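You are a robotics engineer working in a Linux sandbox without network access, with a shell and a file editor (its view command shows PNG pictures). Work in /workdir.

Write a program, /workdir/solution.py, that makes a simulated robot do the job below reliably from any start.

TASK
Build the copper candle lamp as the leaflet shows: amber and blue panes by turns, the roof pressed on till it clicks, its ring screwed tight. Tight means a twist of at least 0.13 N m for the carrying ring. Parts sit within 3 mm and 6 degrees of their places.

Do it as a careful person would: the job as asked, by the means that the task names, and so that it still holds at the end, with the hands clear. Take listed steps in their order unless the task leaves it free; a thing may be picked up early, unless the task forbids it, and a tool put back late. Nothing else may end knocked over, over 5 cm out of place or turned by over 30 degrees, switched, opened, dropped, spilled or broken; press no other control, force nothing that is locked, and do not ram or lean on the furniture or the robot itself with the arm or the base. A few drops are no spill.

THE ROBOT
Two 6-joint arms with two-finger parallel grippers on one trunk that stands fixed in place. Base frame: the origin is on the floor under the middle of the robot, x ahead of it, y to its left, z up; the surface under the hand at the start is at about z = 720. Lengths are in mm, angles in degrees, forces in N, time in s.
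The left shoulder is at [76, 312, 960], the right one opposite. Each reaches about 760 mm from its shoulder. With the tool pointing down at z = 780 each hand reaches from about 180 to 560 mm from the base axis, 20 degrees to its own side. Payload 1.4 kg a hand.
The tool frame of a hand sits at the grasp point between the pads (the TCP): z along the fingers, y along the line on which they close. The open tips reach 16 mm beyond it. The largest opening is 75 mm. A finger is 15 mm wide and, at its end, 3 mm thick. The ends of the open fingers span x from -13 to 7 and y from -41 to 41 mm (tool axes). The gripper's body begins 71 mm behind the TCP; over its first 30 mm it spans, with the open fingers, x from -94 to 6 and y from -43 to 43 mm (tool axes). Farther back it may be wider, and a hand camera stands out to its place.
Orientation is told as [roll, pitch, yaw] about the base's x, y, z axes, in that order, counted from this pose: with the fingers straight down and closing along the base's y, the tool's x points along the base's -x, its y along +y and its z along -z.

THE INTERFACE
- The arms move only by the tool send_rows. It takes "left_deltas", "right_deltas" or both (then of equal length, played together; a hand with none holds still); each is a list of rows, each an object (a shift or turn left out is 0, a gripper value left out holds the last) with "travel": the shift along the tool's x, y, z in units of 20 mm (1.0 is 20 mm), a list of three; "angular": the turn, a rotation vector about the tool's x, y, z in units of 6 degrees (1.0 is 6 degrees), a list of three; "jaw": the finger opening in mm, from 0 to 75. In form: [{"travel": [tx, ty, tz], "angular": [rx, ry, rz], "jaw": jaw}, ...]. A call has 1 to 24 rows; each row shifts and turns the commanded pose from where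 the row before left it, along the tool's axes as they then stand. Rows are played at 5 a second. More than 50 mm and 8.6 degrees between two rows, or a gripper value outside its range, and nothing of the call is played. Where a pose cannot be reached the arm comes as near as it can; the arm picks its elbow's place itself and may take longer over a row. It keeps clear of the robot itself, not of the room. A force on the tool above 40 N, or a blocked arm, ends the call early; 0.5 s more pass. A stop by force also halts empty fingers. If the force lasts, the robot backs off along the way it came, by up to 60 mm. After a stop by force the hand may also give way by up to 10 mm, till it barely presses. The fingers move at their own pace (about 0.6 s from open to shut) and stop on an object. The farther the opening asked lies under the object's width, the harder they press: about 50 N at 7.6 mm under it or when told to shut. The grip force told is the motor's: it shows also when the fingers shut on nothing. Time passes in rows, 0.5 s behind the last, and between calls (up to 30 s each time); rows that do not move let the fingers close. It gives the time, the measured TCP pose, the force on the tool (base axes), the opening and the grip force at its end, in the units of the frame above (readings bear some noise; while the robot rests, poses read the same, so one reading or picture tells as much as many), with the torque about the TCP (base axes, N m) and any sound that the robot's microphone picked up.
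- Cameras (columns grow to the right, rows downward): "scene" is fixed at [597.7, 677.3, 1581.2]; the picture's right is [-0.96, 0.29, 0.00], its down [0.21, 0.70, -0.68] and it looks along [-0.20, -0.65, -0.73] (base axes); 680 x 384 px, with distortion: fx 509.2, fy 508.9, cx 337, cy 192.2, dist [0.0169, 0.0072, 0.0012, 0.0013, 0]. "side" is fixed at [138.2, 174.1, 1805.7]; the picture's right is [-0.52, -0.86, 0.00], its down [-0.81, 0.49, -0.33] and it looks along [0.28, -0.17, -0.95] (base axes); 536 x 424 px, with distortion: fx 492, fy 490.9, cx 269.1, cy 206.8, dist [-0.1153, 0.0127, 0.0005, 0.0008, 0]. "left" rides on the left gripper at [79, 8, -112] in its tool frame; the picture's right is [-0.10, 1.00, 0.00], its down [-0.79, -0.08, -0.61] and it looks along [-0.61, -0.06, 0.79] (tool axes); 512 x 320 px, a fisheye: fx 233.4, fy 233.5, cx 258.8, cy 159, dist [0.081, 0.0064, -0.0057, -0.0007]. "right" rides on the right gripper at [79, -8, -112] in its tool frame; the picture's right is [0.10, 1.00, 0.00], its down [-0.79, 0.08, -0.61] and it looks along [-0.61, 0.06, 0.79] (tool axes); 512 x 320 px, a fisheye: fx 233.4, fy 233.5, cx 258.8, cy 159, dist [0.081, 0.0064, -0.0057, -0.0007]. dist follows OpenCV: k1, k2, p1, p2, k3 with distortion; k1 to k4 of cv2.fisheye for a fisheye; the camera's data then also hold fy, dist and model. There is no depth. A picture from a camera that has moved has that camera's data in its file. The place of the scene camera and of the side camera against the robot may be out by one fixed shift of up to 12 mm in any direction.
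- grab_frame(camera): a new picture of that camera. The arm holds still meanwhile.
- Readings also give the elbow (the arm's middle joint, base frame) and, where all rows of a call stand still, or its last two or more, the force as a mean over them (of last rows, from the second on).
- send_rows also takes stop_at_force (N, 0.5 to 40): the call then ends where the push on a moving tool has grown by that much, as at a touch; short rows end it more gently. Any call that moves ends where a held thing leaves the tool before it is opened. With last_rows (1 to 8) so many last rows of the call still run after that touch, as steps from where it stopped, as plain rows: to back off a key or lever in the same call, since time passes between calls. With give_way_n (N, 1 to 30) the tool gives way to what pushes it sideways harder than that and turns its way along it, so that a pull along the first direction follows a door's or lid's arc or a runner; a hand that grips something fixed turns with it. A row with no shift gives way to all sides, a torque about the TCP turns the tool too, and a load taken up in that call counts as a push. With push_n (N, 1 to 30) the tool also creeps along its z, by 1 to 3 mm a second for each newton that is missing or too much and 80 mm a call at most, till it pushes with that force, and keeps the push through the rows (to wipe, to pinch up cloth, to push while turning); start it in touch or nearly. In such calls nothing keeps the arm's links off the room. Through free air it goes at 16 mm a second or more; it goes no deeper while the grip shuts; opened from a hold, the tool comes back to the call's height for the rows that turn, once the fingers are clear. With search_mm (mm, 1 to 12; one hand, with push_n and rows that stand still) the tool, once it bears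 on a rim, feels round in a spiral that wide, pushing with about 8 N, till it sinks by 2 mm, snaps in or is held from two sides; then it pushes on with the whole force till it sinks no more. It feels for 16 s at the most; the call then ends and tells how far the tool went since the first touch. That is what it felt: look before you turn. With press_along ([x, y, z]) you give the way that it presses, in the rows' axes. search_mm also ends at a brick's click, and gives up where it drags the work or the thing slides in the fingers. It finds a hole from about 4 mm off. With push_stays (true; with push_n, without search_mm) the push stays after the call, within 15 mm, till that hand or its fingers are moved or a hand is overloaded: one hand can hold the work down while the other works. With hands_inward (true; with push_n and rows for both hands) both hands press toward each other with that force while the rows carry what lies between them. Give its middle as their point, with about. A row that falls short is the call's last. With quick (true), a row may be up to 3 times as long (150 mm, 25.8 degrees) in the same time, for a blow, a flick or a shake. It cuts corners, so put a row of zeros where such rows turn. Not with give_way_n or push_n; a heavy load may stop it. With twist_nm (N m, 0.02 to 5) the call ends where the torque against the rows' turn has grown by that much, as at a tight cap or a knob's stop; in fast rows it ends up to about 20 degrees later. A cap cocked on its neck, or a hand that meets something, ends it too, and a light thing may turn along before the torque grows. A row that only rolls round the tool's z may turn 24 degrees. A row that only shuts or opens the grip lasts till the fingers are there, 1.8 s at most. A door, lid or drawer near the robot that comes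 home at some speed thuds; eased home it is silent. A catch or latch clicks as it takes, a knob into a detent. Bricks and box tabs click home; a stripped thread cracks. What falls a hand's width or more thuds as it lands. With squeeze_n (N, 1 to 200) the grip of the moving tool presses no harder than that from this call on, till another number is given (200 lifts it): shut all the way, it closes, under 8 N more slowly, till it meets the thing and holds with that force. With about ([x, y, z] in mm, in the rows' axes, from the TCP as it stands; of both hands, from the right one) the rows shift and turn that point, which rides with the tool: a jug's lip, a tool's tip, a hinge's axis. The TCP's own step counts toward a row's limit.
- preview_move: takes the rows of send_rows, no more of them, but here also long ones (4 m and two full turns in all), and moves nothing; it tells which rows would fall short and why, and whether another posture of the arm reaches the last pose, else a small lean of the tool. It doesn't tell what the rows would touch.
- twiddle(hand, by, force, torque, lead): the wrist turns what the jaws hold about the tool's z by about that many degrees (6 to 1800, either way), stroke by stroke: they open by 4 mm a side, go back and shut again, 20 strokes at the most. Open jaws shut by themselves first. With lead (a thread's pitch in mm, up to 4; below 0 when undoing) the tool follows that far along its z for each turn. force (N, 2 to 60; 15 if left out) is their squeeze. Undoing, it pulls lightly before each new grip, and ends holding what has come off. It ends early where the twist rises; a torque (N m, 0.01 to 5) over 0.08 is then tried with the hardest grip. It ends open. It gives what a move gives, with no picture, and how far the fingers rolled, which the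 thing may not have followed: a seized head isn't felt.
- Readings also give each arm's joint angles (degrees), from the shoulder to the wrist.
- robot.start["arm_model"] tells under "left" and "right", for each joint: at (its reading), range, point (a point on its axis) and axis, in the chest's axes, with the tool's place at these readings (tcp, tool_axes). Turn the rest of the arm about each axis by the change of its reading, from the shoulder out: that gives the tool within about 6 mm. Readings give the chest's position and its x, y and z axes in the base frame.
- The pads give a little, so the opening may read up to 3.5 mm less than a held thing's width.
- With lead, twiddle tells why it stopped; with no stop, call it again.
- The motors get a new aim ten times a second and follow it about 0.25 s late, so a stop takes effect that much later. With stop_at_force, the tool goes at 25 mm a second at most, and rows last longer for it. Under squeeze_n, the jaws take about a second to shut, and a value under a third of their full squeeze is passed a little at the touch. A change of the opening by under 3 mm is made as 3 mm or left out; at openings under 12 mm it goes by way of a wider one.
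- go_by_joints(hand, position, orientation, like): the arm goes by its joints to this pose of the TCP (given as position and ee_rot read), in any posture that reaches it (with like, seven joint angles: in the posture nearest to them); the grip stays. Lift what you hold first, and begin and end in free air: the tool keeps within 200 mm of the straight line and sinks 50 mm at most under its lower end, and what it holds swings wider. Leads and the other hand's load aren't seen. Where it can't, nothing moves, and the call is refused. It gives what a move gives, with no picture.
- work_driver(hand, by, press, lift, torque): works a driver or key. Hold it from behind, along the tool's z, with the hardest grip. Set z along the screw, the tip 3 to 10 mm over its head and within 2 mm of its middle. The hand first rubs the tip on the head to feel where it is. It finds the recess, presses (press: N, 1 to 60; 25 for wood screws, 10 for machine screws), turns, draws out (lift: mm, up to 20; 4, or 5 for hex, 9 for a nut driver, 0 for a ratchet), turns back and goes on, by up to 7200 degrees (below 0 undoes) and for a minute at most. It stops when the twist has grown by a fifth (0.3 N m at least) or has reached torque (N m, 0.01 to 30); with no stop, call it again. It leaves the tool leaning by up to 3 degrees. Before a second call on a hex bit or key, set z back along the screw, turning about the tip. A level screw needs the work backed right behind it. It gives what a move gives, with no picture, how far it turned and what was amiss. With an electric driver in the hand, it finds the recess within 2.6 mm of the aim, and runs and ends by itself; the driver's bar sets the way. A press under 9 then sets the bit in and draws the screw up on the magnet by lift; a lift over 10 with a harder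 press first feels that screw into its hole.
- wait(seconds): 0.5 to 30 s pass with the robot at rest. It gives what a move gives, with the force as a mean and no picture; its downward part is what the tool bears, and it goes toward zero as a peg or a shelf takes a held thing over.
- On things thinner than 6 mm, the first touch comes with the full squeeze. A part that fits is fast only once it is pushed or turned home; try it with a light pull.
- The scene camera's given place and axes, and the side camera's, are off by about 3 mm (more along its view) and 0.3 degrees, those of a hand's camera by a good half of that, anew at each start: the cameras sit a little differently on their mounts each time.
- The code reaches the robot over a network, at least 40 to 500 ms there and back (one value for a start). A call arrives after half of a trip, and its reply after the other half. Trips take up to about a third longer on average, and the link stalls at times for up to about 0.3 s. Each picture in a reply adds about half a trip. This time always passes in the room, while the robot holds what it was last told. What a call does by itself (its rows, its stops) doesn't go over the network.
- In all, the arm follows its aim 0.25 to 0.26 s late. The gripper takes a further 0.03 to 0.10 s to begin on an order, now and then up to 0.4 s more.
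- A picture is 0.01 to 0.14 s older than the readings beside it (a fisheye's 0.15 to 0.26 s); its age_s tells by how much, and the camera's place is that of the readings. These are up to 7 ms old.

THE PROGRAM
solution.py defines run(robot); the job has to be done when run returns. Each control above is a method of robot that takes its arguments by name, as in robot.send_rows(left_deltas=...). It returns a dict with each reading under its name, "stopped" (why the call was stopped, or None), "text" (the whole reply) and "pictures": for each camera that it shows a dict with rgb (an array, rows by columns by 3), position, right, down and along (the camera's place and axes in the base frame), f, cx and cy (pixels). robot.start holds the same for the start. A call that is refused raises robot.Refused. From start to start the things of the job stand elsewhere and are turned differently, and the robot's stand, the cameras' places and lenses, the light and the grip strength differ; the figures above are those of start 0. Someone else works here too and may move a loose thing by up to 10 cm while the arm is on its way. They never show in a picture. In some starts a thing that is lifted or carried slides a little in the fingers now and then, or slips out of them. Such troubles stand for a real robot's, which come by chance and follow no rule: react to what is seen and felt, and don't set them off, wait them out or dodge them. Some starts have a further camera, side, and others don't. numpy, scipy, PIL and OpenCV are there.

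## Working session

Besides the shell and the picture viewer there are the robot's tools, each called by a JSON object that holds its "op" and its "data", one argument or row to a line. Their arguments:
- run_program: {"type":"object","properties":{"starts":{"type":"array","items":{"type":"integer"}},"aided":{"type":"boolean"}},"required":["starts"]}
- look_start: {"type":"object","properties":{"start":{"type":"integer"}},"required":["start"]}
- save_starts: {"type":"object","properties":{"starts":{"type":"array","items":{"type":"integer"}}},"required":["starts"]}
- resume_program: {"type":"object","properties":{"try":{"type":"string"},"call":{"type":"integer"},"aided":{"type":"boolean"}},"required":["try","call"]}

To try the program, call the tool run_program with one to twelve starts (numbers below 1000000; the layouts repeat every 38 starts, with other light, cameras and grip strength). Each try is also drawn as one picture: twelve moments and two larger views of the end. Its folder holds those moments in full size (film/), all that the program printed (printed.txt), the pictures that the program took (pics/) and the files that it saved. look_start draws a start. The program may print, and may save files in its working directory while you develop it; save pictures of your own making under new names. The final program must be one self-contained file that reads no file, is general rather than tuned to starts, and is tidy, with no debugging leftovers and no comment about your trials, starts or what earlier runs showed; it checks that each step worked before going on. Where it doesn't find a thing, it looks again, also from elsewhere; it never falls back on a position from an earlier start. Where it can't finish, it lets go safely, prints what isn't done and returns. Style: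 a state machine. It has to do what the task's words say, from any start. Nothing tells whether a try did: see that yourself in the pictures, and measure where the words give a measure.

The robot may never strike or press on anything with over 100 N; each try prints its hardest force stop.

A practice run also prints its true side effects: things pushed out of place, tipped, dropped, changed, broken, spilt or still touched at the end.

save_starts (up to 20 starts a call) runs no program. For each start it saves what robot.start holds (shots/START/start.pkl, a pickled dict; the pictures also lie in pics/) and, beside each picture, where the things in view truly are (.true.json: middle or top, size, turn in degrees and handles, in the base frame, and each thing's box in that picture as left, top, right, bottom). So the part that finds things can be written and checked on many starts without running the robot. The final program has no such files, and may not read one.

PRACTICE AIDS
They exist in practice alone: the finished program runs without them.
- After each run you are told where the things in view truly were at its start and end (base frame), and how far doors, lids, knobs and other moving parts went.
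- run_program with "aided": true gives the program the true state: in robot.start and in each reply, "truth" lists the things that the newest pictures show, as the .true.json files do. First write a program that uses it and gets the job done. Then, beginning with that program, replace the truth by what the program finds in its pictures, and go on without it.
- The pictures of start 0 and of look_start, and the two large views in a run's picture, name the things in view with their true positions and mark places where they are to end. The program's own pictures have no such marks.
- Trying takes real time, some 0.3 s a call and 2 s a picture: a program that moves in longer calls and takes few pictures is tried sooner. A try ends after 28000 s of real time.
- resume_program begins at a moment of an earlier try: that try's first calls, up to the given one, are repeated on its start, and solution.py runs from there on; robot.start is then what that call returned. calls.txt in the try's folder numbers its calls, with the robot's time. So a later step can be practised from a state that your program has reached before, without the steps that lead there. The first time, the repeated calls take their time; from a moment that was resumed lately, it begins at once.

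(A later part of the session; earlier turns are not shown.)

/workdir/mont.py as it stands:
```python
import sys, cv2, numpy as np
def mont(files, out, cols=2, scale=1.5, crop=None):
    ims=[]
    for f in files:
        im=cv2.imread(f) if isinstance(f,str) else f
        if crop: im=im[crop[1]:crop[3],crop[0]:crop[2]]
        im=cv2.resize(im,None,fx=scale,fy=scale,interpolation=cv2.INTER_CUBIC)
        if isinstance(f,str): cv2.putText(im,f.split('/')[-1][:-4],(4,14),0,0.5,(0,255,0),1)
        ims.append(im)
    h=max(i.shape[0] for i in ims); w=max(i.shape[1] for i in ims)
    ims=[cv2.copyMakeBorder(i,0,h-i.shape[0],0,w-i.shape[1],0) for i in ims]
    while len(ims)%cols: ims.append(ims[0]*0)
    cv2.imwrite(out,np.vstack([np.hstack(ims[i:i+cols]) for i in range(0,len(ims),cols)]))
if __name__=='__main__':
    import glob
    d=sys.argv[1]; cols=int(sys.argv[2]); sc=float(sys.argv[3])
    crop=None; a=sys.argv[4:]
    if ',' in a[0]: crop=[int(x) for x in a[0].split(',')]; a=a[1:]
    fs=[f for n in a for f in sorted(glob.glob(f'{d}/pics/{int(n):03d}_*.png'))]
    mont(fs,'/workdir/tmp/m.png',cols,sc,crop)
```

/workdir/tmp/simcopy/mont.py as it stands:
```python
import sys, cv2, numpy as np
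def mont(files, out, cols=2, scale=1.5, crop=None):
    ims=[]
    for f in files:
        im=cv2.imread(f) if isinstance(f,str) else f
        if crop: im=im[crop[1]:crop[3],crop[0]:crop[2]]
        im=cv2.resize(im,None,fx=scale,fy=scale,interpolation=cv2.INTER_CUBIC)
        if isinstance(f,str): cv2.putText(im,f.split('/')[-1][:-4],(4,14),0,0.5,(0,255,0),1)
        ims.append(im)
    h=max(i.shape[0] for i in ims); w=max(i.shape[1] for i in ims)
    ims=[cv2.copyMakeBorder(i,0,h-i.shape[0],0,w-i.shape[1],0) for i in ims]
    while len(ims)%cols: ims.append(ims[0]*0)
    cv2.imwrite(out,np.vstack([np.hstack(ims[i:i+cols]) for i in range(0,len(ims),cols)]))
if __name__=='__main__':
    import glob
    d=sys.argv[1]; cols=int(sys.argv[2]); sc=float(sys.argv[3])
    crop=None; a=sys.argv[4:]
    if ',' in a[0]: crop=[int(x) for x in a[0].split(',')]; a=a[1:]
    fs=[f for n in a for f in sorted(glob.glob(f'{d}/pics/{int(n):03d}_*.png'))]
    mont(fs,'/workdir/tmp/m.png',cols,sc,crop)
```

{"op": "run_program", "data": {
  "starts": [196,197,198,199,200,201,202,203,204,205,206,207]
}}

```text
start 196: the program ran to its end; ended at 766 s after 541 calls; force stops 0; side effects: none; picture: runs/082_start196/film.png
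truly, at the start (base frame, mm): copper frame middle [345.0, 73.0, 780.0], turned -102.0 degrees; candle holder middle [508.0, 159.0, 743.0], turned 102.0 degrees; short candle middle [285.0, 294.0, 750.0], turned -131.0 degrees; amber pane middle [409.0, 384.0, 777.0], turned -101.0 degrees; blue pane middle [393.0, 300.0, 777.0], turned -101.0 degrees; amber pane middle [442.0, 290.0, 777.0], turned -101.0 degrees; blue pane middle [458.0, 374.0, 777.0], turned -101.0 degrees; amber pane middle [507.0, 365.0, 777.0], turned -101.0 degrees; blue pane middle [491.0, 280.0, 777.0], turned -101.0 degrees; copper roof middle [474.0, -146.0, 765.0], turned -90.0 degrees; carrying ring middle [262.0, -221.0, 728.0], turned 102.0 degrees; pane rack middle [450.0, 332.0, 732.0], turned -101.0 degrees; cedar rail middle [445.0, 590.0, 801.0], turned -90.0 degrees; button peg middle [340.0, 590.0, 748.0], turned 180.0 degrees; button peg middle [390.0, 590.0, 748.0], turned 180.0 degrees; cedar rail middle [505.0, 590.0, 801.0], turned -90.0 degrees
truly, at the end (base frame, mm): copper frame middle [351.0, 72.0, 780.0], turned -116.0 degrees; candle holder middle [352.0, 73.0, 756.0], turned 89.0 degrees; short candle middle [352.0, 73.0, 791.0], turned -87.0 degrees; amber pane middle [396.0, 103.0, 789.0], turned -56.0 degrees; blue pane middle [307.0, 42.0, 789.0], turned 124.0 degrees; amber pane middle [302.0, 96.0, 789.0], turned -116.0 degrees; blue pane middle [400.0, 49.0, 789.0], turned -116.0 degrees; amber pane middle [355.0, 18.0, 789.0], turned -176.0 degrees; blue pane middle [347.0, 126.0, 789.0], turned -176.0 degrees; copper roof middle [351.0, 72.0, 877.0], turned -56.0 degrees; carrying ring middle [351.0, 72.0, 940.0], turned 164.0 degrees; pane rack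 middle [450.0, 332.0, 732.0], turned -101.0 degrees; cedar rail middle [445.0, 590.0, 801.0], turned -90.0 degrees; button peg middle [340.0, 590.0, 748.0], turned 180.0 degrees; button peg middle [390.0, 590.0, 748.0], turned 180.0 degrees; cedar rail middle [505.0, 590.0, 801.0], turned -90.0 degrees
The lamp is built.

start 197: the program ran to its end; ended at 1165 s after 688 calls; force stops 0; side effects: none; picture: runs/082_start197/film.png
truly, at the start (base frame, mm): copper frame middle [571.0, 28.0, 780.0], turned -94.0 degrees; candle holder middle [429.0, 19.0, 743.0], turned 135.0 degrees; short candle middle [392.0, 82.0, 750.0], turned -144.0 degrees; amber pane middle [468.0, 303.0, 777.0], turned -105.0 degrees; blue pane middle [446.0, 220.0, 777.0], turned -105.0 degrees; amber pane middle [495.0, 207.0, 777.0], turned -105.0 degrees; blue pane middle [516.0, 290.0, 777.0], turned -105.0 degrees; amber pane middle [565.0, 278.0, 777.0], turned -105.0 degrees; blue pane middle [543.0, 195.0, 777.0], turned -105.0 degrees; copper roof middle [609.0, -180.0, 765.0], turned -105.0 degrees; carrying ring middle [472.0, -270.0, 728.0], turned 33.0 degrees; button peg middle [490.0, 540.0, 748.0], turned 180.0 degrees; button peg middle [540.0, 540.0, 748.0], turned 180.0 degrees; cedar rail middle [595.0, 540.0, 801.0], turned -90.0 degrees; rail rack middle [575.0, 540.0, 733.0], turned -90.0 degrees; drilled stile middle [440.0, 800.0, 738.0], turned -90.0 degrees
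truly, at the end (base frame, mm): copper frame middle [434.0, 48.0, 780.0], turned -82.0 degrees; candle holder middle [434.0, 49.0, 756.0], turned 173.0 degrees; short candle middle [434.0, 49.0, 791.0], turned -177.0 degrees; amber pane middle [467.0, 6.0, 789.0], turned -142.0 degrees; blue pane middle [414.0, -2.0, 789.0], turned 158.0 degrees; amber pane middle [454.0, 98.0, 789.0], turned 158.0 degrees; blue pane middle [401.0, 91.0, 789.0], turned -142.0 degrees; amber pane middle [380.0, 41.0, 789.0], turned -82.0 degrees; blue pane middle [487.0, 55.0, 789.0], turned -82.0 degrees; copper roof middle [434.0, 48.0, 877.0], turned -82.0 degrees; carrying ring middle [434.0, 48.0, 940.0], turned 157.0 degrees; button peg middle [490.0, 540.0, 748.0], turned 180.0 degrees; pane rack middle [506.0, 249.0, 732.0], turned -105.0 degrees; button peg middle [540.0, 540.0, 748.0], turned 180.0 degrees; cedar rail middle [595.0, 540.0, 801.0], turned -90.0 degrees; rail rack middle [575.0, 540.0, 733.0], turned -90.0 degrees
Setback: the amber pane 2 has slipped out of the fingers
Setback: the blue pane 3 has slipped out of the fingers
Setback: the blue pane 3 does not show as it was held
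The lamp is built.

start 198: the program ran to its end; ended at 942 s after 558 calls; force stops 0; side effects: none; picture: runs/082_start198/film.png
truly, at the start (base frame, mm): copper frame middle [547.0, 30.0, 780.0], turned -3.0 degrees; candle holder middle [389.0, 34.0, 743.0], turned -109.0 degrees; short candle middle [395.0, 136.0, 750.0], turned 139.0 degrees; amber pane middle [500.0, 271.0, 777.0], turned -91.0 degrees; blue pane middle [498.0, 185.0, 777.0], turned -91.0 degrees; amber pane middle [548.0, 185.0, 777.0], turned -91.0 degrees; blue pane middle [550.0, 271.0, 777.0], turned -91.0 degrees; amber pane middle [600.0, 270.0, 777.0], turned -91.0 degrees; blue pane middle [598.0, 184.0, 777.0], turned -91.0 degrees; copper roof middle [611.0, -257.0, 765.0], turned -96.0 degrees; carrying ring middle [424.0, -71.0, 728.0], turned 96.0 degrees; pane rack middle [549.0, 228.0, 732.0], turned -91.0 degrees; button peg middle [490.0, 490.0, 748.0], turned 180.0 degrees; button peg middle [540.0, 490.0, 748.0], turned 180.0 degrees; cedar rail middle [595.0, 490.0, 801.0], turned -90.0 degrees
truly, at the end (base frame, mm): copper frame middle [433.0, 59.0, 780.0], turned -20.0 degrees; candle holder middle [433.0, 59.0, 756.0], turned -175.0 degrees; short candle middle [433.0, 59.0, 791.0], turned 117.0 degrees; amber pane middle [414.0, 8.0, 789.0], turned 161.0 degrees; blue pane middle [379.0, 49.0, 789.0], turned -79.0 degrees; amber pane middle [397.0, 100.0, 789.0], turned -139.0 degrees; blue pane middle [450.0, 111.0, 789.0], turned 160.0 degrees; amber pane middle [486.0, 69.0, 789.0], turned -80.0 degrees; blue pane middle [468.0, 18.0, 789.0], turned -140.0 degrees; copper roof middle [433.0, 59.0, 877.0], turned -79.0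 degrees; carrying ring middle [433.0, 59.0, 940.0], turned 161.0 degrees; button peg middle [490.0, 490.0, 748.0], turned 180.0 degrees; button peg middle [540.0, 490.0, 748.0], turned 180.0 degrees; cedar rail middle [595.0, 490.0, 801.0], turned -90.0 degrees; pane rack middle [549.0, 228.0, 732.0], turned -91.0 degrees; rail rack middle [575.0, 490.0, 733.0], turned -90.0 degrees
Setback: the roof has slipped out of the fingers
The lamp is built.

start 199: the program ran to its end; ended at 907 s after 566 calls; force stops 0; side effects: none; picture: runs/082_start199/film.png
truly, at the start (base frame, mm): copper frame middle [491.0, 27.0, 780.0], turned 49.0 degrees; candle holder middle [448.0, -167.0, 743.0], turned -89.0 degrees; short candle middle [324.0, 113.0, 750.0], turned 92.0 degrees; amber pane middle [494.0, 362.0, 777.0], turned -106.0 degrees; blue pane middle [470.0, 279.0, 777.0], turned -106.0 degrees; amber pane middle [519.0, 266.0, 777.0], turned -106.0 degrees; blue pane middle [542.0, 348.0, 777.0], turned -106.0 degrees; amber pane middle [590.0, 335.0, 777.0], turned -106.0 degrees; blue pane middle [567.0, 252.0, 777.0], turned -106.0 degrees; copper roof middle [575.0, -180.0, 765.0], turned -90.0 degrees; carrying ring middle [379.0, -215.0, 728.0], turned -80.0 degrees; button peg middle [440.0, 540.0, 748.0], turned 180.0 degrees; button peg middle [490.0, 540.0, 748.0], turned 180.0 degrees; cedar rail middle [545.0, 540.0, 801.0], turned -90.0 degrees; rail rack middle [525.0, 540.0, 733.0], turned -90.0 degrees; drilled stile middle [390.0, 800.0, 738.0], turned -90.0 degrees
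truly, at the end (base frame, mm): copper frame middle [403.0, 70.0, 780.0], turned 42.0 degrees; candle holder middle [403.0, 71.0, 756.0], turned -62.0 degrees; short candle middle [403.0, 71.0, 791.0], turned 96.0 degrees; amber pane middle [420.0, 122.0, 789.0], turned 162.0 degrees; blue pane middle [386.0, 19.0, 789.0], turned 162.0 degrees; amber pane middle [350.0, 59.0, 789.0], turned -78.0 degrees; blue pane middle [366.0, 111.0, 789.0], turned -138.0 degrees; amber pane middle [439.0, 30.0, 789.0], turned -138.0 degrees; blue pane middle [456.0, 82.0, 789.0], turned -78.0 degrees; copper roof middle [403.0, 70.0, 877.0], turned -18.0 degrees; carrying ring middle [403.0, 70.0, 940.0], turned -28.0 degrees; button peg middle [440.0, 540.0, 748.0], turned 180.0 degrees; button peg middle [490.0, 540.0, 748.0], turned 180.0 degrees; cedar rail middle [545.0, 540.0, 801.0], turned -90.0 degrees; pane rack middle [530.0, 307.0, 732.0], turned -106.0 degrees; rail rack middle [525.0, 540.0, 733.0], turned -90.0 degrees
The lamp is built.

start 200: the program ran to its end; ended at 831 s after 557 calls; force stops 0; side effects: none; picture: runs/082_start200/film.png
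truly, at the start (base frame, mm): copper frame middle [406.0, -14.0, 780.0], turned 167.0 degrees; candle holder middle [524.0, -202.0, 743.0], turned 63.0 degrees; short candle middle [358.0, 107.0, 750.0], turned -81.0 degrees; amber pane middle [414.0, 255.0, 777.0], turned -57.0 degrees; blue pane middle [461.0, 183.0, 777.0], turned -57.0 degrees; amber pane middle [503.0, 210.0, 777.0], turned -57.0 degrees; blue pane middle [456.0, 282.0, 777.0], turned -57.0 degrees; amber pane middle [497.0, 310.0, 777.0], turned -57.0 degrees; blue pane middle [544.0, 238.0, 777.0], turned -57.0 degrees; copper roof middle [499.0, -353.0, 765.0], turned -88.0 degrees; carrying ring middle [425.0, -209.0, 728.0], turned 168.0 degrees; button peg middle [390.0, 490.0, 748.0], turned 180.0 degrees; button peg middle [440.0, 490.0, 748.0], turned 180.0 degrees; cedar rail middle [495.0, 490.0, 801.0], turned -90.0 degrees; rail rack middle [475.0, 490.0, 733.0], turned -90.0 degrees; drilled stile middle [340.0, 750.0, 738.0], turned -90.0 degrees
truly, at the end (base frame, mm): copper frame middle [406.0, -14.0, 780.0], turned 151.0 degrees; candle holder middle [407.0, -14.0, 756.0], turned 58.0 degrees; short candle middle [407.0, -14.0, 791.0], turned -99.0 degrees; amber pane middle [352.0, -15.0, 789.0], turned -89.0 degrees; blue pane middle [378.0, 32.0, 789.0], turned -149.0 degrees; amber pane middle [434.0, -60.0, 789.0], turned -149.0 degrees; blue pane middle [380.0, -62.0, 789.0], turned 151.0 degrees; amber pane middle [432.0, 33.0, 789.0], turned 151.0 degrees; blue pane middle [461.0, -13.0, 789.0], turned -89.0 degrees; copper roof middle [406.0, -14.0, 877.0], turned -89.0 degrees; carrying ring middle [406.0, -14.0, 940.0], turned 151.0 degrees; button peg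 middle [390.0, 490.0, 748.0], turned 180.0 degrees; cedar rail middle [495.0, 490.0, 801.0], turned -90.0 degrees; button peg middle [440.0, 490.0, 748.0], turned 180.0 degrees; rail rack middle [475.0, 490.0, 733.0], turned -90.0 degrees; cedar rail middle [555.0, 490.0, 801.0], turned -90.0 degrees
The lamp is built.

start 201: the program ran to its end; ended at 823 s after 546 calls; force stops 0; side effects: none; picture: runs/082_start201/film.png
truly, at the start (base frame, mm): copper frame middle [523.0, -32.0, 780.0], turned -91.0 degrees; candle holder middle [440.0, -233.0, 743.0], turned -12.0 degrees; short candle middle [382.0, -74.0, 750.0], turned -43.0 degrees; amber pane middle [469.0, 207.0, 777.0], turned -77.0 degrees; blue pane middle [488.0, 123.0, 777.0], turned -77.0 degrees; amber pane middle [537.0, 134.0, 777.0], turned -77.0 degrees; blue pane middle [518.0, 218.0, 777.0], turned -77.0 degrees; amber pane middle [567.0, 229.0, 777.0], turned -77.0 degrees; blue pane middle [586.0, 145.0, 777.0], turned -77.0 degrees; copper roof middle [625.0, -280.0, 765.0], turned -90.0 degrees; carrying ring middle [403.0, -161.0, 728.0], turned -174.0 degrees; button peg middle [490.0, 440.0, 748.0], turned 180.0 degrees; drilled stile middle [440.0, 700.0, 738.0], turned -90.0 degrees; button peg middle [540.0, 440.0, 748.0], turned 180.0 degrees; cedar rail middle [595.0, 440.0, 801.0], turned -90.0 degrees; plain stile middle [515.0, 700.0, 738.0], turned -90.0 degrees
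truly, at the end (base frame, mm): copper frame middle [434.0, -7.0, 780.0], turned -86.0 degrees; candle holder middle [435.0, -7.0, 756.0], turned 50.0 degrees; short candle middle [435.0, -7.0, 791.0], turned -16.0 degrees; amber pane middle [457.0, 41.0, 789.0], turned 154.0 degrees; blue pane middle [404.0, 37.0, 789.0], turned -146.0 degrees; amber pane middle [465.0, -52.0, 789.0], turned -146.0 degrees; blue pane middle [488.0, -4.0, 789.0], turned -86.0 degrees; amber pane middle [380.0, -12.0, 789.0], turned -86.0 degrees; blue pane middle [411.0, -56.0, 789.0], turned 154.0 degrees; copper roof middle [434.0, -7.0, 877.0], turned -86.0 degrees; carrying ring middle [434.0, -7.0, 940.0], turned -26.0 degrees; button peg middle [490.0, 440.0, 748.0], turned 180.0 degrees; button peg middle [540.0, 440.0, 748.0], turned 180.0 degrees; cedar rail middle [595.0, 440.0, 801.0], turned -90.0 degrees; rail rack middle [575.0, 440.0, 733.0], turned -90.0 degrees; pane rack middle [528.0, 176.0, 732.0], turned -77.0 degrees
Setback: the holder is not where it was
The lamp is built.

start 202: the program ran to its end; ended at 258 s after 128 calls; force stops 0; side effects: none; picture: runs/082_start202/film.png
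truly, at the start (base frame, mm): copper frame middle [364.0, 63.0, 780.0], turned 24.0 degrees; candle holder middle [247.0, 263.0, 743.0], turned 94.0 degrees; short candle middle [216.0, 71.0, 750.0], turned 133.0 degrees; amber pane middle [335.0, 329.0, 777.0], turned -91.0 degrees; blue pane middle [334.0, 243.0, 777.0], turned -91.0 degrees; amber pane middle [384.0, 243.0, 777.0], turned -91.0 degrees; blue pane middle [385.0, 329.0, 777.0], turned -91.0 degrees; amber pane middle [435.0, 328.0, 777.0], turned -91.0 degrees; blue pane middle [434.0, 242.0, 777.0], turned -91.0 degrees; copper roof middle [451.0, -133.0, 765.0], turned 177.0 degrees; carrying ring middle [349.0, -257.0, 728.0], turned -149.0 degrees; pane rack middle [384.0, 286.0, 732.0], turned -91.0 degrees; button peg middle [340.0, 540.0, 748.0], turned 180.0 degrees; cedar rail middle [445.0, 540.0, 801.0], turned -90.0 degrees; button peg middle [390.0, 540.0, 748.0], turned 180.0 degrees; cedar rail middle [505.0, 540.0, 801.0], turned -90.0 degrees
truly, at the end (base frame, mm): copper frame middle [364.0, 63.0, 780.0], turned 24.0 degrees; candle holder middle [293.0, 270.0, 737.0], turned 177.0 degrees; short candle middle [216.0, 71.0, 750.0], turned 133.0 degrees; amber pane middle [335.0, 329.0, 777.0], turned -91.0 degrees; blue pane middle [334.0, 243.0, 777.0], turned -91.0 degrees; amber pane middle [384.0, 243.0, 777.0], turned -91.0 degrees; blue pane middle [385.0, 329.0, 777.0], turned -91.0 degrees; amber pane middle [435.0, 328.0, 777.0], turned -91.0 degrees; blue pane middle [434.0, 242.0, 777.0], turned -91.0 degrees; copper roof middle [451.0, -133.0, 765.0], turned 177.0 degrees; carrying ring middle [349.0, -257.0, 728.0], turned -149.0 degrees; cedar rail middle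 [445.0, 540.0, 801.0], turned -90.0 degrees; pane rack middle [384.0, 286.0, 732.0], turned -91.0 degrees; button peg middle [340.0, 540.0, 748.0], turned 180.0 degrees; button peg middle [390.0, 540.0, 748.0], turned 180.0 degrees; cedar rail middle [505.0, 540.0, 801.0], turned -90.0 degrees
Setback: the holder has slipped out of the fingers
Setback: no hand can put the holder in
Setback: no hand can put the holder in
Setback: no hand can put the holder in
Setback: no hand can put the holder in
Setback: no hand can put the holder in
Setback: no hand can put the holder in
Not done: the holder is not put in; the candle is not put in; the amber pane 1 is not put in; the amber pane 2 is not put in; the amber pane 3 is not put in; the blue pane 1 is not put in; the blue pane 2 is not put in; the blue pane 3 is not put in; the roof is not put in; the ring is not put in; the ring is not screwed tight

start 203: the program ran to its end; ended at 1016 s after 536 calls; force stops 0; side effects: none; picture: runs/082_start203/film.png
truly, at the start (base frame, mm): copper frame middle [322.0, -3.0, 780.0], turned -118.0 degrees; candle holder middle [399.0, -228.0, 743.0], turned 95.0 degrees; short candle middle [410.0, 147.0, 750.0], turned -34.0 degrees; amber pane middle [429.0, 335.0, 777.0], turned -101.0 degrees; blue pane middle [413.0, 251.0, 777.0], turned -101.0 degrees; amber pane middle [462.0, 242.0, 777.0], turned -101.0 degrees; blue pane middle [478.0, 326.0, 777.0], turned -101.0 degrees; amber pane middle [527.0, 317.0, 777.0], turned -101.0 degrees; blue pane middle [511.0, 232.0, 777.0], turned -101.0 degrees; copper roof middle [527.0, -86.0, 765.0], turned -94.0 degrees; carrying ring middle [385.0, -146.0, 728.0], turned -77.0 degrees; pane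 rack middle [470.0, 284.0, 732.0], turned -101.0 degrees
truly, at the end (base frame, mm): copper frame middle [326.0, -4.0, 780.0], turned -133.0 degrees; candle holder middle [327.0, -4.0, 756.0], turned 145.0 degrees; short candle middle [327.0, -4.0, 791.0], turned -64.0 degrees; amber pane middle [286.0, 32.0, 789.0], turned -132.0 degrees; blue pane middle [275.0, -21.0, 789.0], turned -73.0 degrees; amber pane middle [378.0, 13.0, 789.0], turned -73.0 degrees; blue pane middle [338.0, 49.0, 789.0], turned 168.0 degrees; amber pane middle [314.0, -57.0, 789.0], turned 167.0 degrees; blue pane middle [366.0, -41.0, 789.0], turned -132.0 degrees; copper roof middle [326.0, -4.0, 877.0], turned -73.0 degrees; carrying ring middle [326.0, -4.0, 940.0], turned -43.0 degrees; pane rack middle [470.0, 284.0, 732.0], turned -101.0 degrees; button peg middle [390.0, 640.0, 748.0], turned 180.0 degrees; cedar rail middle [495.0, 640.0, 801.0], turned -90.0 degrees; button peg middle [440.0, 640.0, 748.0], turned 180.0 degrees; cedar rail middle [555.0, 640.0, 801.0], turned -90.0 degrees
Setback: the ring is not where it was
Setback: the ring is not where it was
The lamp is built.

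start 204: the program ran to its end; ended at 841 s after 568 calls; force stops 0; side effects: none; picture: runs/082_start204/film.png
truly, at the start (base frame, mm): copper frame middle [481.0, 19.0, 780.0], turned -93.0 degrees; candle holder middle [603.0, -29.0, 743.0], turned -63.0 degrees; short candle middle [347.0, -34.0, 750.0], turned -76.0 degrees; amber pane middle [460.0, 316.0, 777.0], turned -82.0 degrees; blue pane middle [472.0, 231.0, 777.0], turned -82.0 degrees; amber pane middle [521.0, 237.0, 777.0], turned -82.0 degrees; blue pane middle [509.0, 323.0, 777.0], turned -82.0 degrees; amber pane middle [559.0, 329.0, 777.0], turned -82.0 degrees; blue pane middle [571.0, 244.0, 777.0], turned -82.0 degrees; copper roof middle [543.0, -229.0, 765.0], turned -90.0 degrees; carrying ring middle [380.0, -198.0, 728.0], turned -36.0 degrees; pane rack middle [515.0, 280.0, 732.0], turned -82.0 degrees; button peg middle [440.0, 540.0, 748.0], turned 180.0 degrees; button peg middle [490.0, 540.0, 748.0], turned 180.0 degrees; cedar rail middle [545.0, 540.0, 801.0], turned -90.0 degrees; rail rack middle [525.0, 540.0, 733.0], turned -90.0 degrees
truly, at the end (base frame, mm): copper frame middle [390.0, 51.0, 780.0], turned -84.0 degrees; candle holder middle [390.0, 51.0, 756.0], turned -86.0 degrees; short candle middle [390.0, 51.0, 791.0], turned -67.0 degrees; amber pane middle [337.0, 45.0, 789.0], turned -84.0 degrees; blue pane middle [358.0, 94.0, 789.0], turned -144.0 degrees; amber pane middle [412.0, 100.0, 789.0], turned 156.0 degrees; blue pane middle [444.0, 57.0, 789.0], turned -84.0 degrees; amber pane middle [422.0, 7.0, 789.0], turned -144.0 degrees; blue pane middle [368.0, 1.0, 789.0], turned 156.0 degrees; copper roof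 middle [390.0, 51.0, 877.0], turned -24.0 degrees; carrying ring middle [390.0, 51.0, 940.0], turned -24.0 degrees; button peg middle [440.0, 540.0, 748.0], turned 180.0 degrees; pane rack middle [515.0, 280.0, 732.0], turned -82.0 degrees; button peg middle [490.0, 540.0, 748.0], turned 180.0 degrees; cedar rail middle [545.0, 540.0, 801.0], turned -90.0 degrees; rail rack middle [525.0, 540.0, 733.0], turned -90.0 degrees
The lamp is built.

start 205: the program ran to its end; ended at 822 s after 551 calls; force stops 0; side effects: none; picture: runs/082_start205/film.png
truly, at the start (base frame, mm): copper frame middle [505.0, 19.0, 780.0], turned 94.0 degrees; candle holder middle [386.0, -43.0, 743.0], turned -11.0 degrees; short candle middle [398.0, 111.0, 750.0], turned 97.0 degrees; amber pane middle [434.0, 282.0, 777.0], turned -91.0 degrees; blue pane middle [432.0, 196.0, 777.0], turned -91.0 degrees; amber pane middle [482.0, 195.0, 777.0], turned -91.0 degrees; blue pane middle [484.0, 281.0, 777.0], turned -91.0 degrees; amber pane middle [534.0, 280.0, 777.0], turned -91.0 degrees; blue pane middle [532.0, 194.0, 777.0], turned -91.0 degrees; copper roof middle [510.0, -282.0, 765.0], turned -72.0 degrees; carrying ring middle [506.0, -136.0, 728.0], turned -27.0 degrees; button peg middle [490.0, 490.0, 748.0], turned 180.0 degrees; button peg middle [540.0, 490.0, 748.0], turned 180.0 degrees; drilled stile middle [440.0, 750.0, 738.0], turned -90.0 degrees; cedar rail middle [595.0, 490.0, 801.0], turned -90.0 degrees; rail rack middle [575.0, 490.0, 733.0], turned -90.0 degrees
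truly, at the end (base frame, mm): copper frame middle [435.0, 46.0, 780.0], turned 100.0 degrees; candle holder middle [434.0, 46.0, 756.0], turned -11.0 degrees; short candle middle [434.0, 45.0, 791.0], turned 76.0 degrees; amber pane middle [452.0, 96.0, 789.0], turned 160.0 degrees; blue pane middle [399.0, 86.0, 789.0], turned -139.0 degrees; amber pane middle [470.0, 5.0, 789.0], turned -139.0 degrees; blue pane middle [488.0, 56.0, 789.0], turned -80.0 degrees; amber pane middle [382.0, 36.0, 789.0], turned -79.0 degrees; blue pane middle [416.0, -5.0, 789.0], turned 161.0 degrees; copper roof middle [435.0, 46.0, 877.0], turned -20.0 degrees; carrying ring middle [435.0, 46.0, 940.0], turned -20.0 degrees; button peg middle [490.0, 490.0, 748.0], turned 180.0 degrees; pane rack middle [483.0, 238.0, 732.0], turned -91.0 degrees; button peg middle [540.0, 490.0, 748.0], turned 180.0 degrees; cedar rail middle [595.0, 490.0, 801.0], turned -90.0 degrees; rail rack middle [575.0, 490.0, 733.0], turned -90.0 degrees
The lamp is built.

start 206: the program ran to its end; ended at 917 s after 571 calls; force stops 0; side effects: none; picture: runs/082_start206/film.png
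truly, at the start (base frame, mm): copper frame middle [379.0, 42.0, 780.0], turned -91.0 degrees; candle holder middle [546.0, -21.0, 743.0], turned 33.0 degrees; short candle middle [332.0, 163.0, 750.0], turned 74.0 degrees; amber pane middle [416.0, 311.0, 777.0], turned -57.0 degrees; blue pane middle [463.0, 239.0, 777.0], turned -57.0 degrees; amber pane middle [505.0, 266.0, 777.0], turned -57.0 degrees; blue pane middle [458.0, 339.0, 777.0], turned -57.0 degrees; amber pane middle [500.0, 366.0, 777.0], turned -57.0 degrees; blue pane middle [547.0, 294.0, 777.0], turned -57.0 degrees; copper roof middle [567.0, -175.0, 765.0], turned -88.0 degrees; carrying ring middle [457.0, -250.0, 728.0], turned 177.0 degrees; pane rack middle [482.0, 303.0, 732.0], turned -57.0 degrees; button peg middle [440.0, 540.0, 748.0], turned 180.0 degrees; button peg middle [490.0, 540.0, 748.0], turned 180.0 degrees; cedar rail middle [545.0, 540.0, 801.0], turned -90.0 degrees
truly, at the end (base frame, mm): copper frame middle [378.0, 45.0, 780.0], turned -115.0 degrees; candle holder middle [379.0, 45.0, 756.0], turned 28.0 degrees; short candle middle [379.0, 45.0, 791.0], turned 57.0 degrees; amber pane middle [428.0, 23.0, 789.0], turned -115.0 degrees; blue pane middle [384.0, -9.0, 789.0], turned -175.0 degrees; amber pane middle [373.0, 98.0, 789.0], turned -175.0 degrees; blue pane middle [423.0, 77.0, 789.0], turned 125.0 degrees; amber pane middle [334.0, 13.0, 789.0], turned 125.0 degrees; blue pane middle [329.0, 68.0, 789.0], turned -115.0 degrees; copper roof middle [378.0, 45.0, 877.0], turned -55.0 degrees; carrying ring middle [378.0, 45.0, 940.0], turned -35.0 degrees; button peg middle [440.0, 540.0, 748.0], turned 180.0 degrees; pane rack middle [482.0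, 303.0, 732.0], turned -57.0 degrees; button peg middle [490.0, 540.0, 748.0], turned 180.0 degrees; cedar rail middle [545.0, 540.0, 801.0], turned -90.0 degrees; rail rack middle [525.0, 540.0, 733.0], turned -90.0 degrees
Setback: the ring is not where it was
The lamp is built.

start 207: the program ran to its end; ended at 803 s after 530 calls; force stops 0; side effects: none; picture: runs/082_start207/film.png
truly, at the start (base frame, mm): copper frame middle [500.0, -23.0, 780.0], turned 113.0 degrees; candle holder middle [641.0, -59.0, 743.0], turned -74.0 degrees; short candle middle [472.0, 149.0, 750.0], turned 14.0 degrees; amber pane middle [463.0, 320.0, 777.0], turned -76.0 degrees; blue pane middle [484.0, 237.0, 777.0], turned -76.0 degrees; amber pane middle [532.0, 249.0, 777.0], turned -76.0 degrees; blue pane middle [511.0, 333.0, 777.0], turned -76.0 degrees; amber pane middle [560.0, 345.0, 777.0], turned -76.0 degrees; blue pane middle [581.0, 262.0, 777.0], turned -76.0 degrees; copper roof middle [527.0, -311.0, 765.0], turned 86.0 degrees; carrying ring middle [432.0, -184.0, 728.0], turned 82.0 degrees; button peg middle [490.0, 540.0, 748.0], turned 180.0 degrees; button peg middle [540.0, 540.0, 748.0], turned 180.0 degrees; cedar rail middle [595.0, 540.0, 801.0], turned -90.0 degrees; rail rack middle [575.0, 540.0, 733.0], turned -90.0 degrees; drilled stile middle [440.0, 800.0, 738.0], turned -90.0 degrees
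truly, at the end (base frame, mm): copper frame middle [436.0, 51.0, 780.0], turned 98.0 degrees; candle holder middle [436.0, 50.0, 756.0], turned -113.0 degrees; short candle middle [436.0, 50.0, 791.0], turned -13.0 degrees; amber pane middle [416.0, 0.0, 789.0], turned 158.0 degrees; blue pane middle [470.0, 8.0, 789.0], turned -142.0 degrees; amber pane middle [402.0, 93.0, 789.0], turned -142.0 degrees; blue pane middle [383.0, 43.0, 789.0], turned -82.0 degrees; amber pane middle [490.0, 58.0, 789.0], turned -82.0 degrees; blue pane middle [456.0, 101.0, 789.0], turned 158.0 degrees; copper roof middle [436.0, 51.0, 877.0], turned 98.0 degrees; carrying ring middle [436.0, 51.0, 940.0], turned 158.0 degrees; button peg middle [490.0, 540.0, 748.0], turned 180.0 degrees; pane rack middle [522.0, 291.0, 732.0], turned -76.0 degrees; button peg middle [540.0, 540.0, 748.0], turned 180.0 degrees; cedar rail middle [595.0, 540.0, 801.0], turned -90.0 degrees; rail rack middle [575.0, 540.0, 733.0], turned -90.0 degrees
The lamp is built.
```

View /workdir/runs/082_start202/film.png

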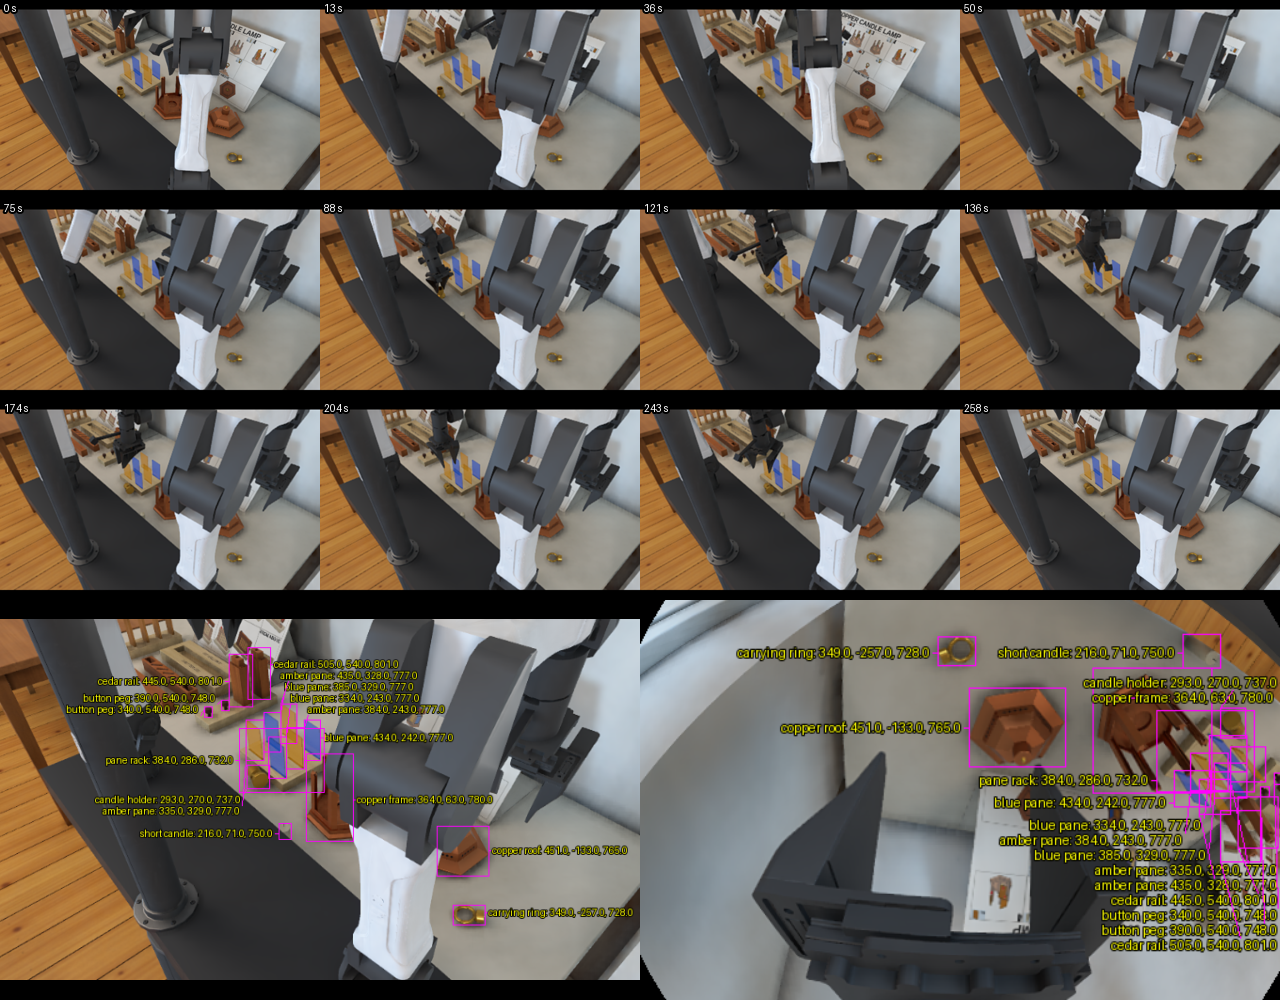

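```bash
cd /workdir; ls runs/082_start202/pics | tail -22; sed -n 40,70p runs/082_start202/calls.txt | cut -c1-160; cat t51.py | head -40
```

```text
109_left.json
109_left.png
111_left.json
111_left.png
118_left.json
118_left.png
121_left.json
121_left.png
124_left.json
124_left.png
131_left.json
131_left.png
135_left.json
135_left.png
137_left.json
137_left.png
144_left.json
144_left.png
146_left.json
146_left.png
149_left.json
149_left.png
40 65.0 s send_rows
41 65.1 s grab_frame
42 67.8 s send_rows
43 67.9 s grab_frame
44 75.3 s send_rows
45 76.3 s send_rows
46 80.1 s send_rows
47 80.2 s grab_frame
48 82.0 s send_rows
49 82.1 s grab_frame
50 83.3 s send_rows
51 83.4 s grab_frame
52 85.0 s send_rows
53 85.1 s grab_frame
54 86.3 s send_rows
55 86.4 s grab_frame
56 88.1 s send_rows
57 89.5 s send_rows
58 89.5 s grab_frame
59 92.1 s send_rows
60 93.7 s wait
61 94.7 s send_rows
62 96.2 s send_rows
63 97.0 s send_rows
64 98.5 s send_rows
65 98.6 s grab_frame
66 104.4 s send_rows
67 105.6 s send_rows
68 105.7 s grab_frame
69 108.8 s send_rows
70 108.9 s grab_frame
from sim1 import *
patch()
def setup(n):
    f=Fake(n); j=Job(f); T,front,err=truth_things(n)
    for k,v in T.items(): j.things[k]=Thing(SHAPES[k],v)
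    j.things.update({p:Thing(SHAPES[p],s,j.things['rack']) for p,s in RACK_SLOTS.items()})
    j.room.front=front; j.room.top=TABLE; [j.room.add(k,v) for k,v in list(j.things.items())]
    print(n,{k:v[:2,3].round().tolist() for k,v in T.items()},'front',front,'right',j.room.right,'back',j.room.back)
    return j
if __name__=='__main__':
  for n,name in ((12,'candle'),(17,'holder')):
    j=setup(n); th=j.things[name]; h=handling_of(th)
    print('picks',[(p.arm.side,round(p.rating,2),round(bearing(-(th.pose@p.grip)[:3,0])),round(180-tilt(th.pose@p.grip))) for p in j.planner.picks(name)])
    for arm in j.arms.values():
        fs=arm.gauge(h.gape,ignore=(name,),alone=True); rows=[]
        for yaw in range(0,360,15):
            for lean in range(-40,80,10):
                tool=th.pose@grips_at((0,0,42),[yaw],[lean])[0]; tools=[tool,tool@STANDOFF,shift(z=30)@tool]
                m=arm.margin(*tools); r=min(fs(arm.joints_for(t)) for t in tools)
                rows.append((min(m,r),round(m),round(r),round(bearing(tool[:3,1])),lean))
        print(arm.side,[r[1:] for r in sorted(rows,reverse=True)[:8]])
```

```bash
cd /workdir; python - <<'EOF'
import cv2,glob
from mont import mont
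fs=sorted(glob.glob('runs/082_start202/pics/*_left.png'))
print([f.split('/')[-1][:3] for f in fs])
pick=[f for f in fs if int(f.split('/')[-1][:3])>60][:9]
ims=[]
for f in pick:
    im=cv2.imread(f); cv2.putText(im,f.split('/')[-1][:3],(2,12),0,.4,(0,255,0),1); ims.append(im)
mont(ims,'tmp/m.png',3,1)
EOF
cat sim3.py | head -50
```

```text
['000', '003', '006', '008', '010', '013', '042', '045', '047', '050', '052', '057', '060', '062', '064', '066', '070', '078', '082', '084', '091', '094', '098', '105', '109', '111', '118', '121', '124', '131', '135', '137', '144', '146', '149']
"""one thing displaced anywhere on the true table just before it is fetched; only that part is played"""
from sim1 import *
import copy, io, os
patch()
Scout.sight_across=staticmethod(lambda *a: None); Scout.sight_cup=lambda *a: None; Scout.look_over=lambda *a: None
class Pk(pickle.Pickler):
    def persistent_id(s,o):
        if isinstance(o,Shape):
            for k,v in {**SHAPES,'roofed':ROOFED_FRAME}.items():
                if v is o: return k
class Up(pickle.Unpickler):
    def persistent_load(s,k): return {**SHAPES,'roofed':ROOFED_FRAME}[k]
def snaps(n):
    path=f'/workdir/tmp/sim3_{n}.pkl'
    if os.path.exists(path): return pickle.load(open(path,'rb'))
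    f=Fake(n); j=Job(f); T,front,err=truth_things(n); S={}
    for a in j.arms.values(): a.park()
    for k,v in T.items(): j.things[k]=Thing(SHAPES[k],v)
    j.things.update({p:Thing(SHAPES[p],s,j.things['rack']) for p,s in RACK_SLOTS.items()})
    j.room.front=front; j.room.top=TABLE; [j.room.add(k,v) for k,v in list(j.things.items())]
    j.surveyed=True; state=j.choose; L.print=lambda *a: None
    while state and j.left:
        if state==j.choose and j.left[0] not in S:
            b=io.BytesIO(); Pk(b).dump(j); S[j.left[0]]=b.getvalue()
            if j.left[0]=='ring': break
        state=state()
    pickle.dump(S,open(path,'wb')); return S
def bounds(n):
    D=layout(n); p=np.min([t['centre'][:2] for t in D['button peg']],0) if 'button peg' in D else np.array([430,490])
    lf=D['candle lamp leaflet'][0]['centre'] if 'candle lamp leaflet' in D else (p[0]+320,p[1]-470,0)
    return p[0]-129,p[1]-959,p[1]-60,lf
def displace(j,rng,name,n):
    front,wall,left,lf=bounds(n); th=j.things[name]
    ign=[k for k,t in j.things.items() if th in (t,t.parent)]
    d=solids_gauge([(t.pose,t.shape.solids) for k,t in j.things.items() if k not in ign])
    for _ in range(300):
        a=rng.uniform(0,2*np.pi); m=rng.uniform(45,100)*np.array([np.cos(a),np.sin(a),0]); T=shift(*m)@th.pose
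        pts=apply(T,th.shape.hull); pts[:,2]=TABLE+8; c=apply(T,th.shape.centre)
        inleaf=((pts[:,0]>lf[0]-105)&(abs(pts[:,1]-lf[1])<220)).any()
        if d(pts).min()>15 and d(c[None]*[1,1,0]+[0,0,TABLE+8])[0]>15 and pts[:,0].min()>front+5 and not inleaf and pts[:,1].min()>wall+15 and pts[:,1].max()<left-15:
            return T
def trial(n,S,name,seed):
    key={'frame':'holder','rack':'amber pane 1'}.get(name,name)
    j=Up(io.BytesIO(S[key])).load(); rng=np.random.default_rng(seed*1000+n); T=displace(j,rng,name,n)
    if T is None: return
    front,wall,left,lf=bounds(n); out=[]; near=[999]
    j.things[name].pose=T; c=j.things[name].centre
    Scout.mounted=lambda *a: False; Scout.views_round=lambda *a,**k: iter(()); Scout.find=lambda s,nm,v,cs: s.things[nm].pose
    j.scout.search(name); L.print=lambda *a: out.append(' '.join(map(str,a))[9:40])
    def follow(a,path,**k):
```

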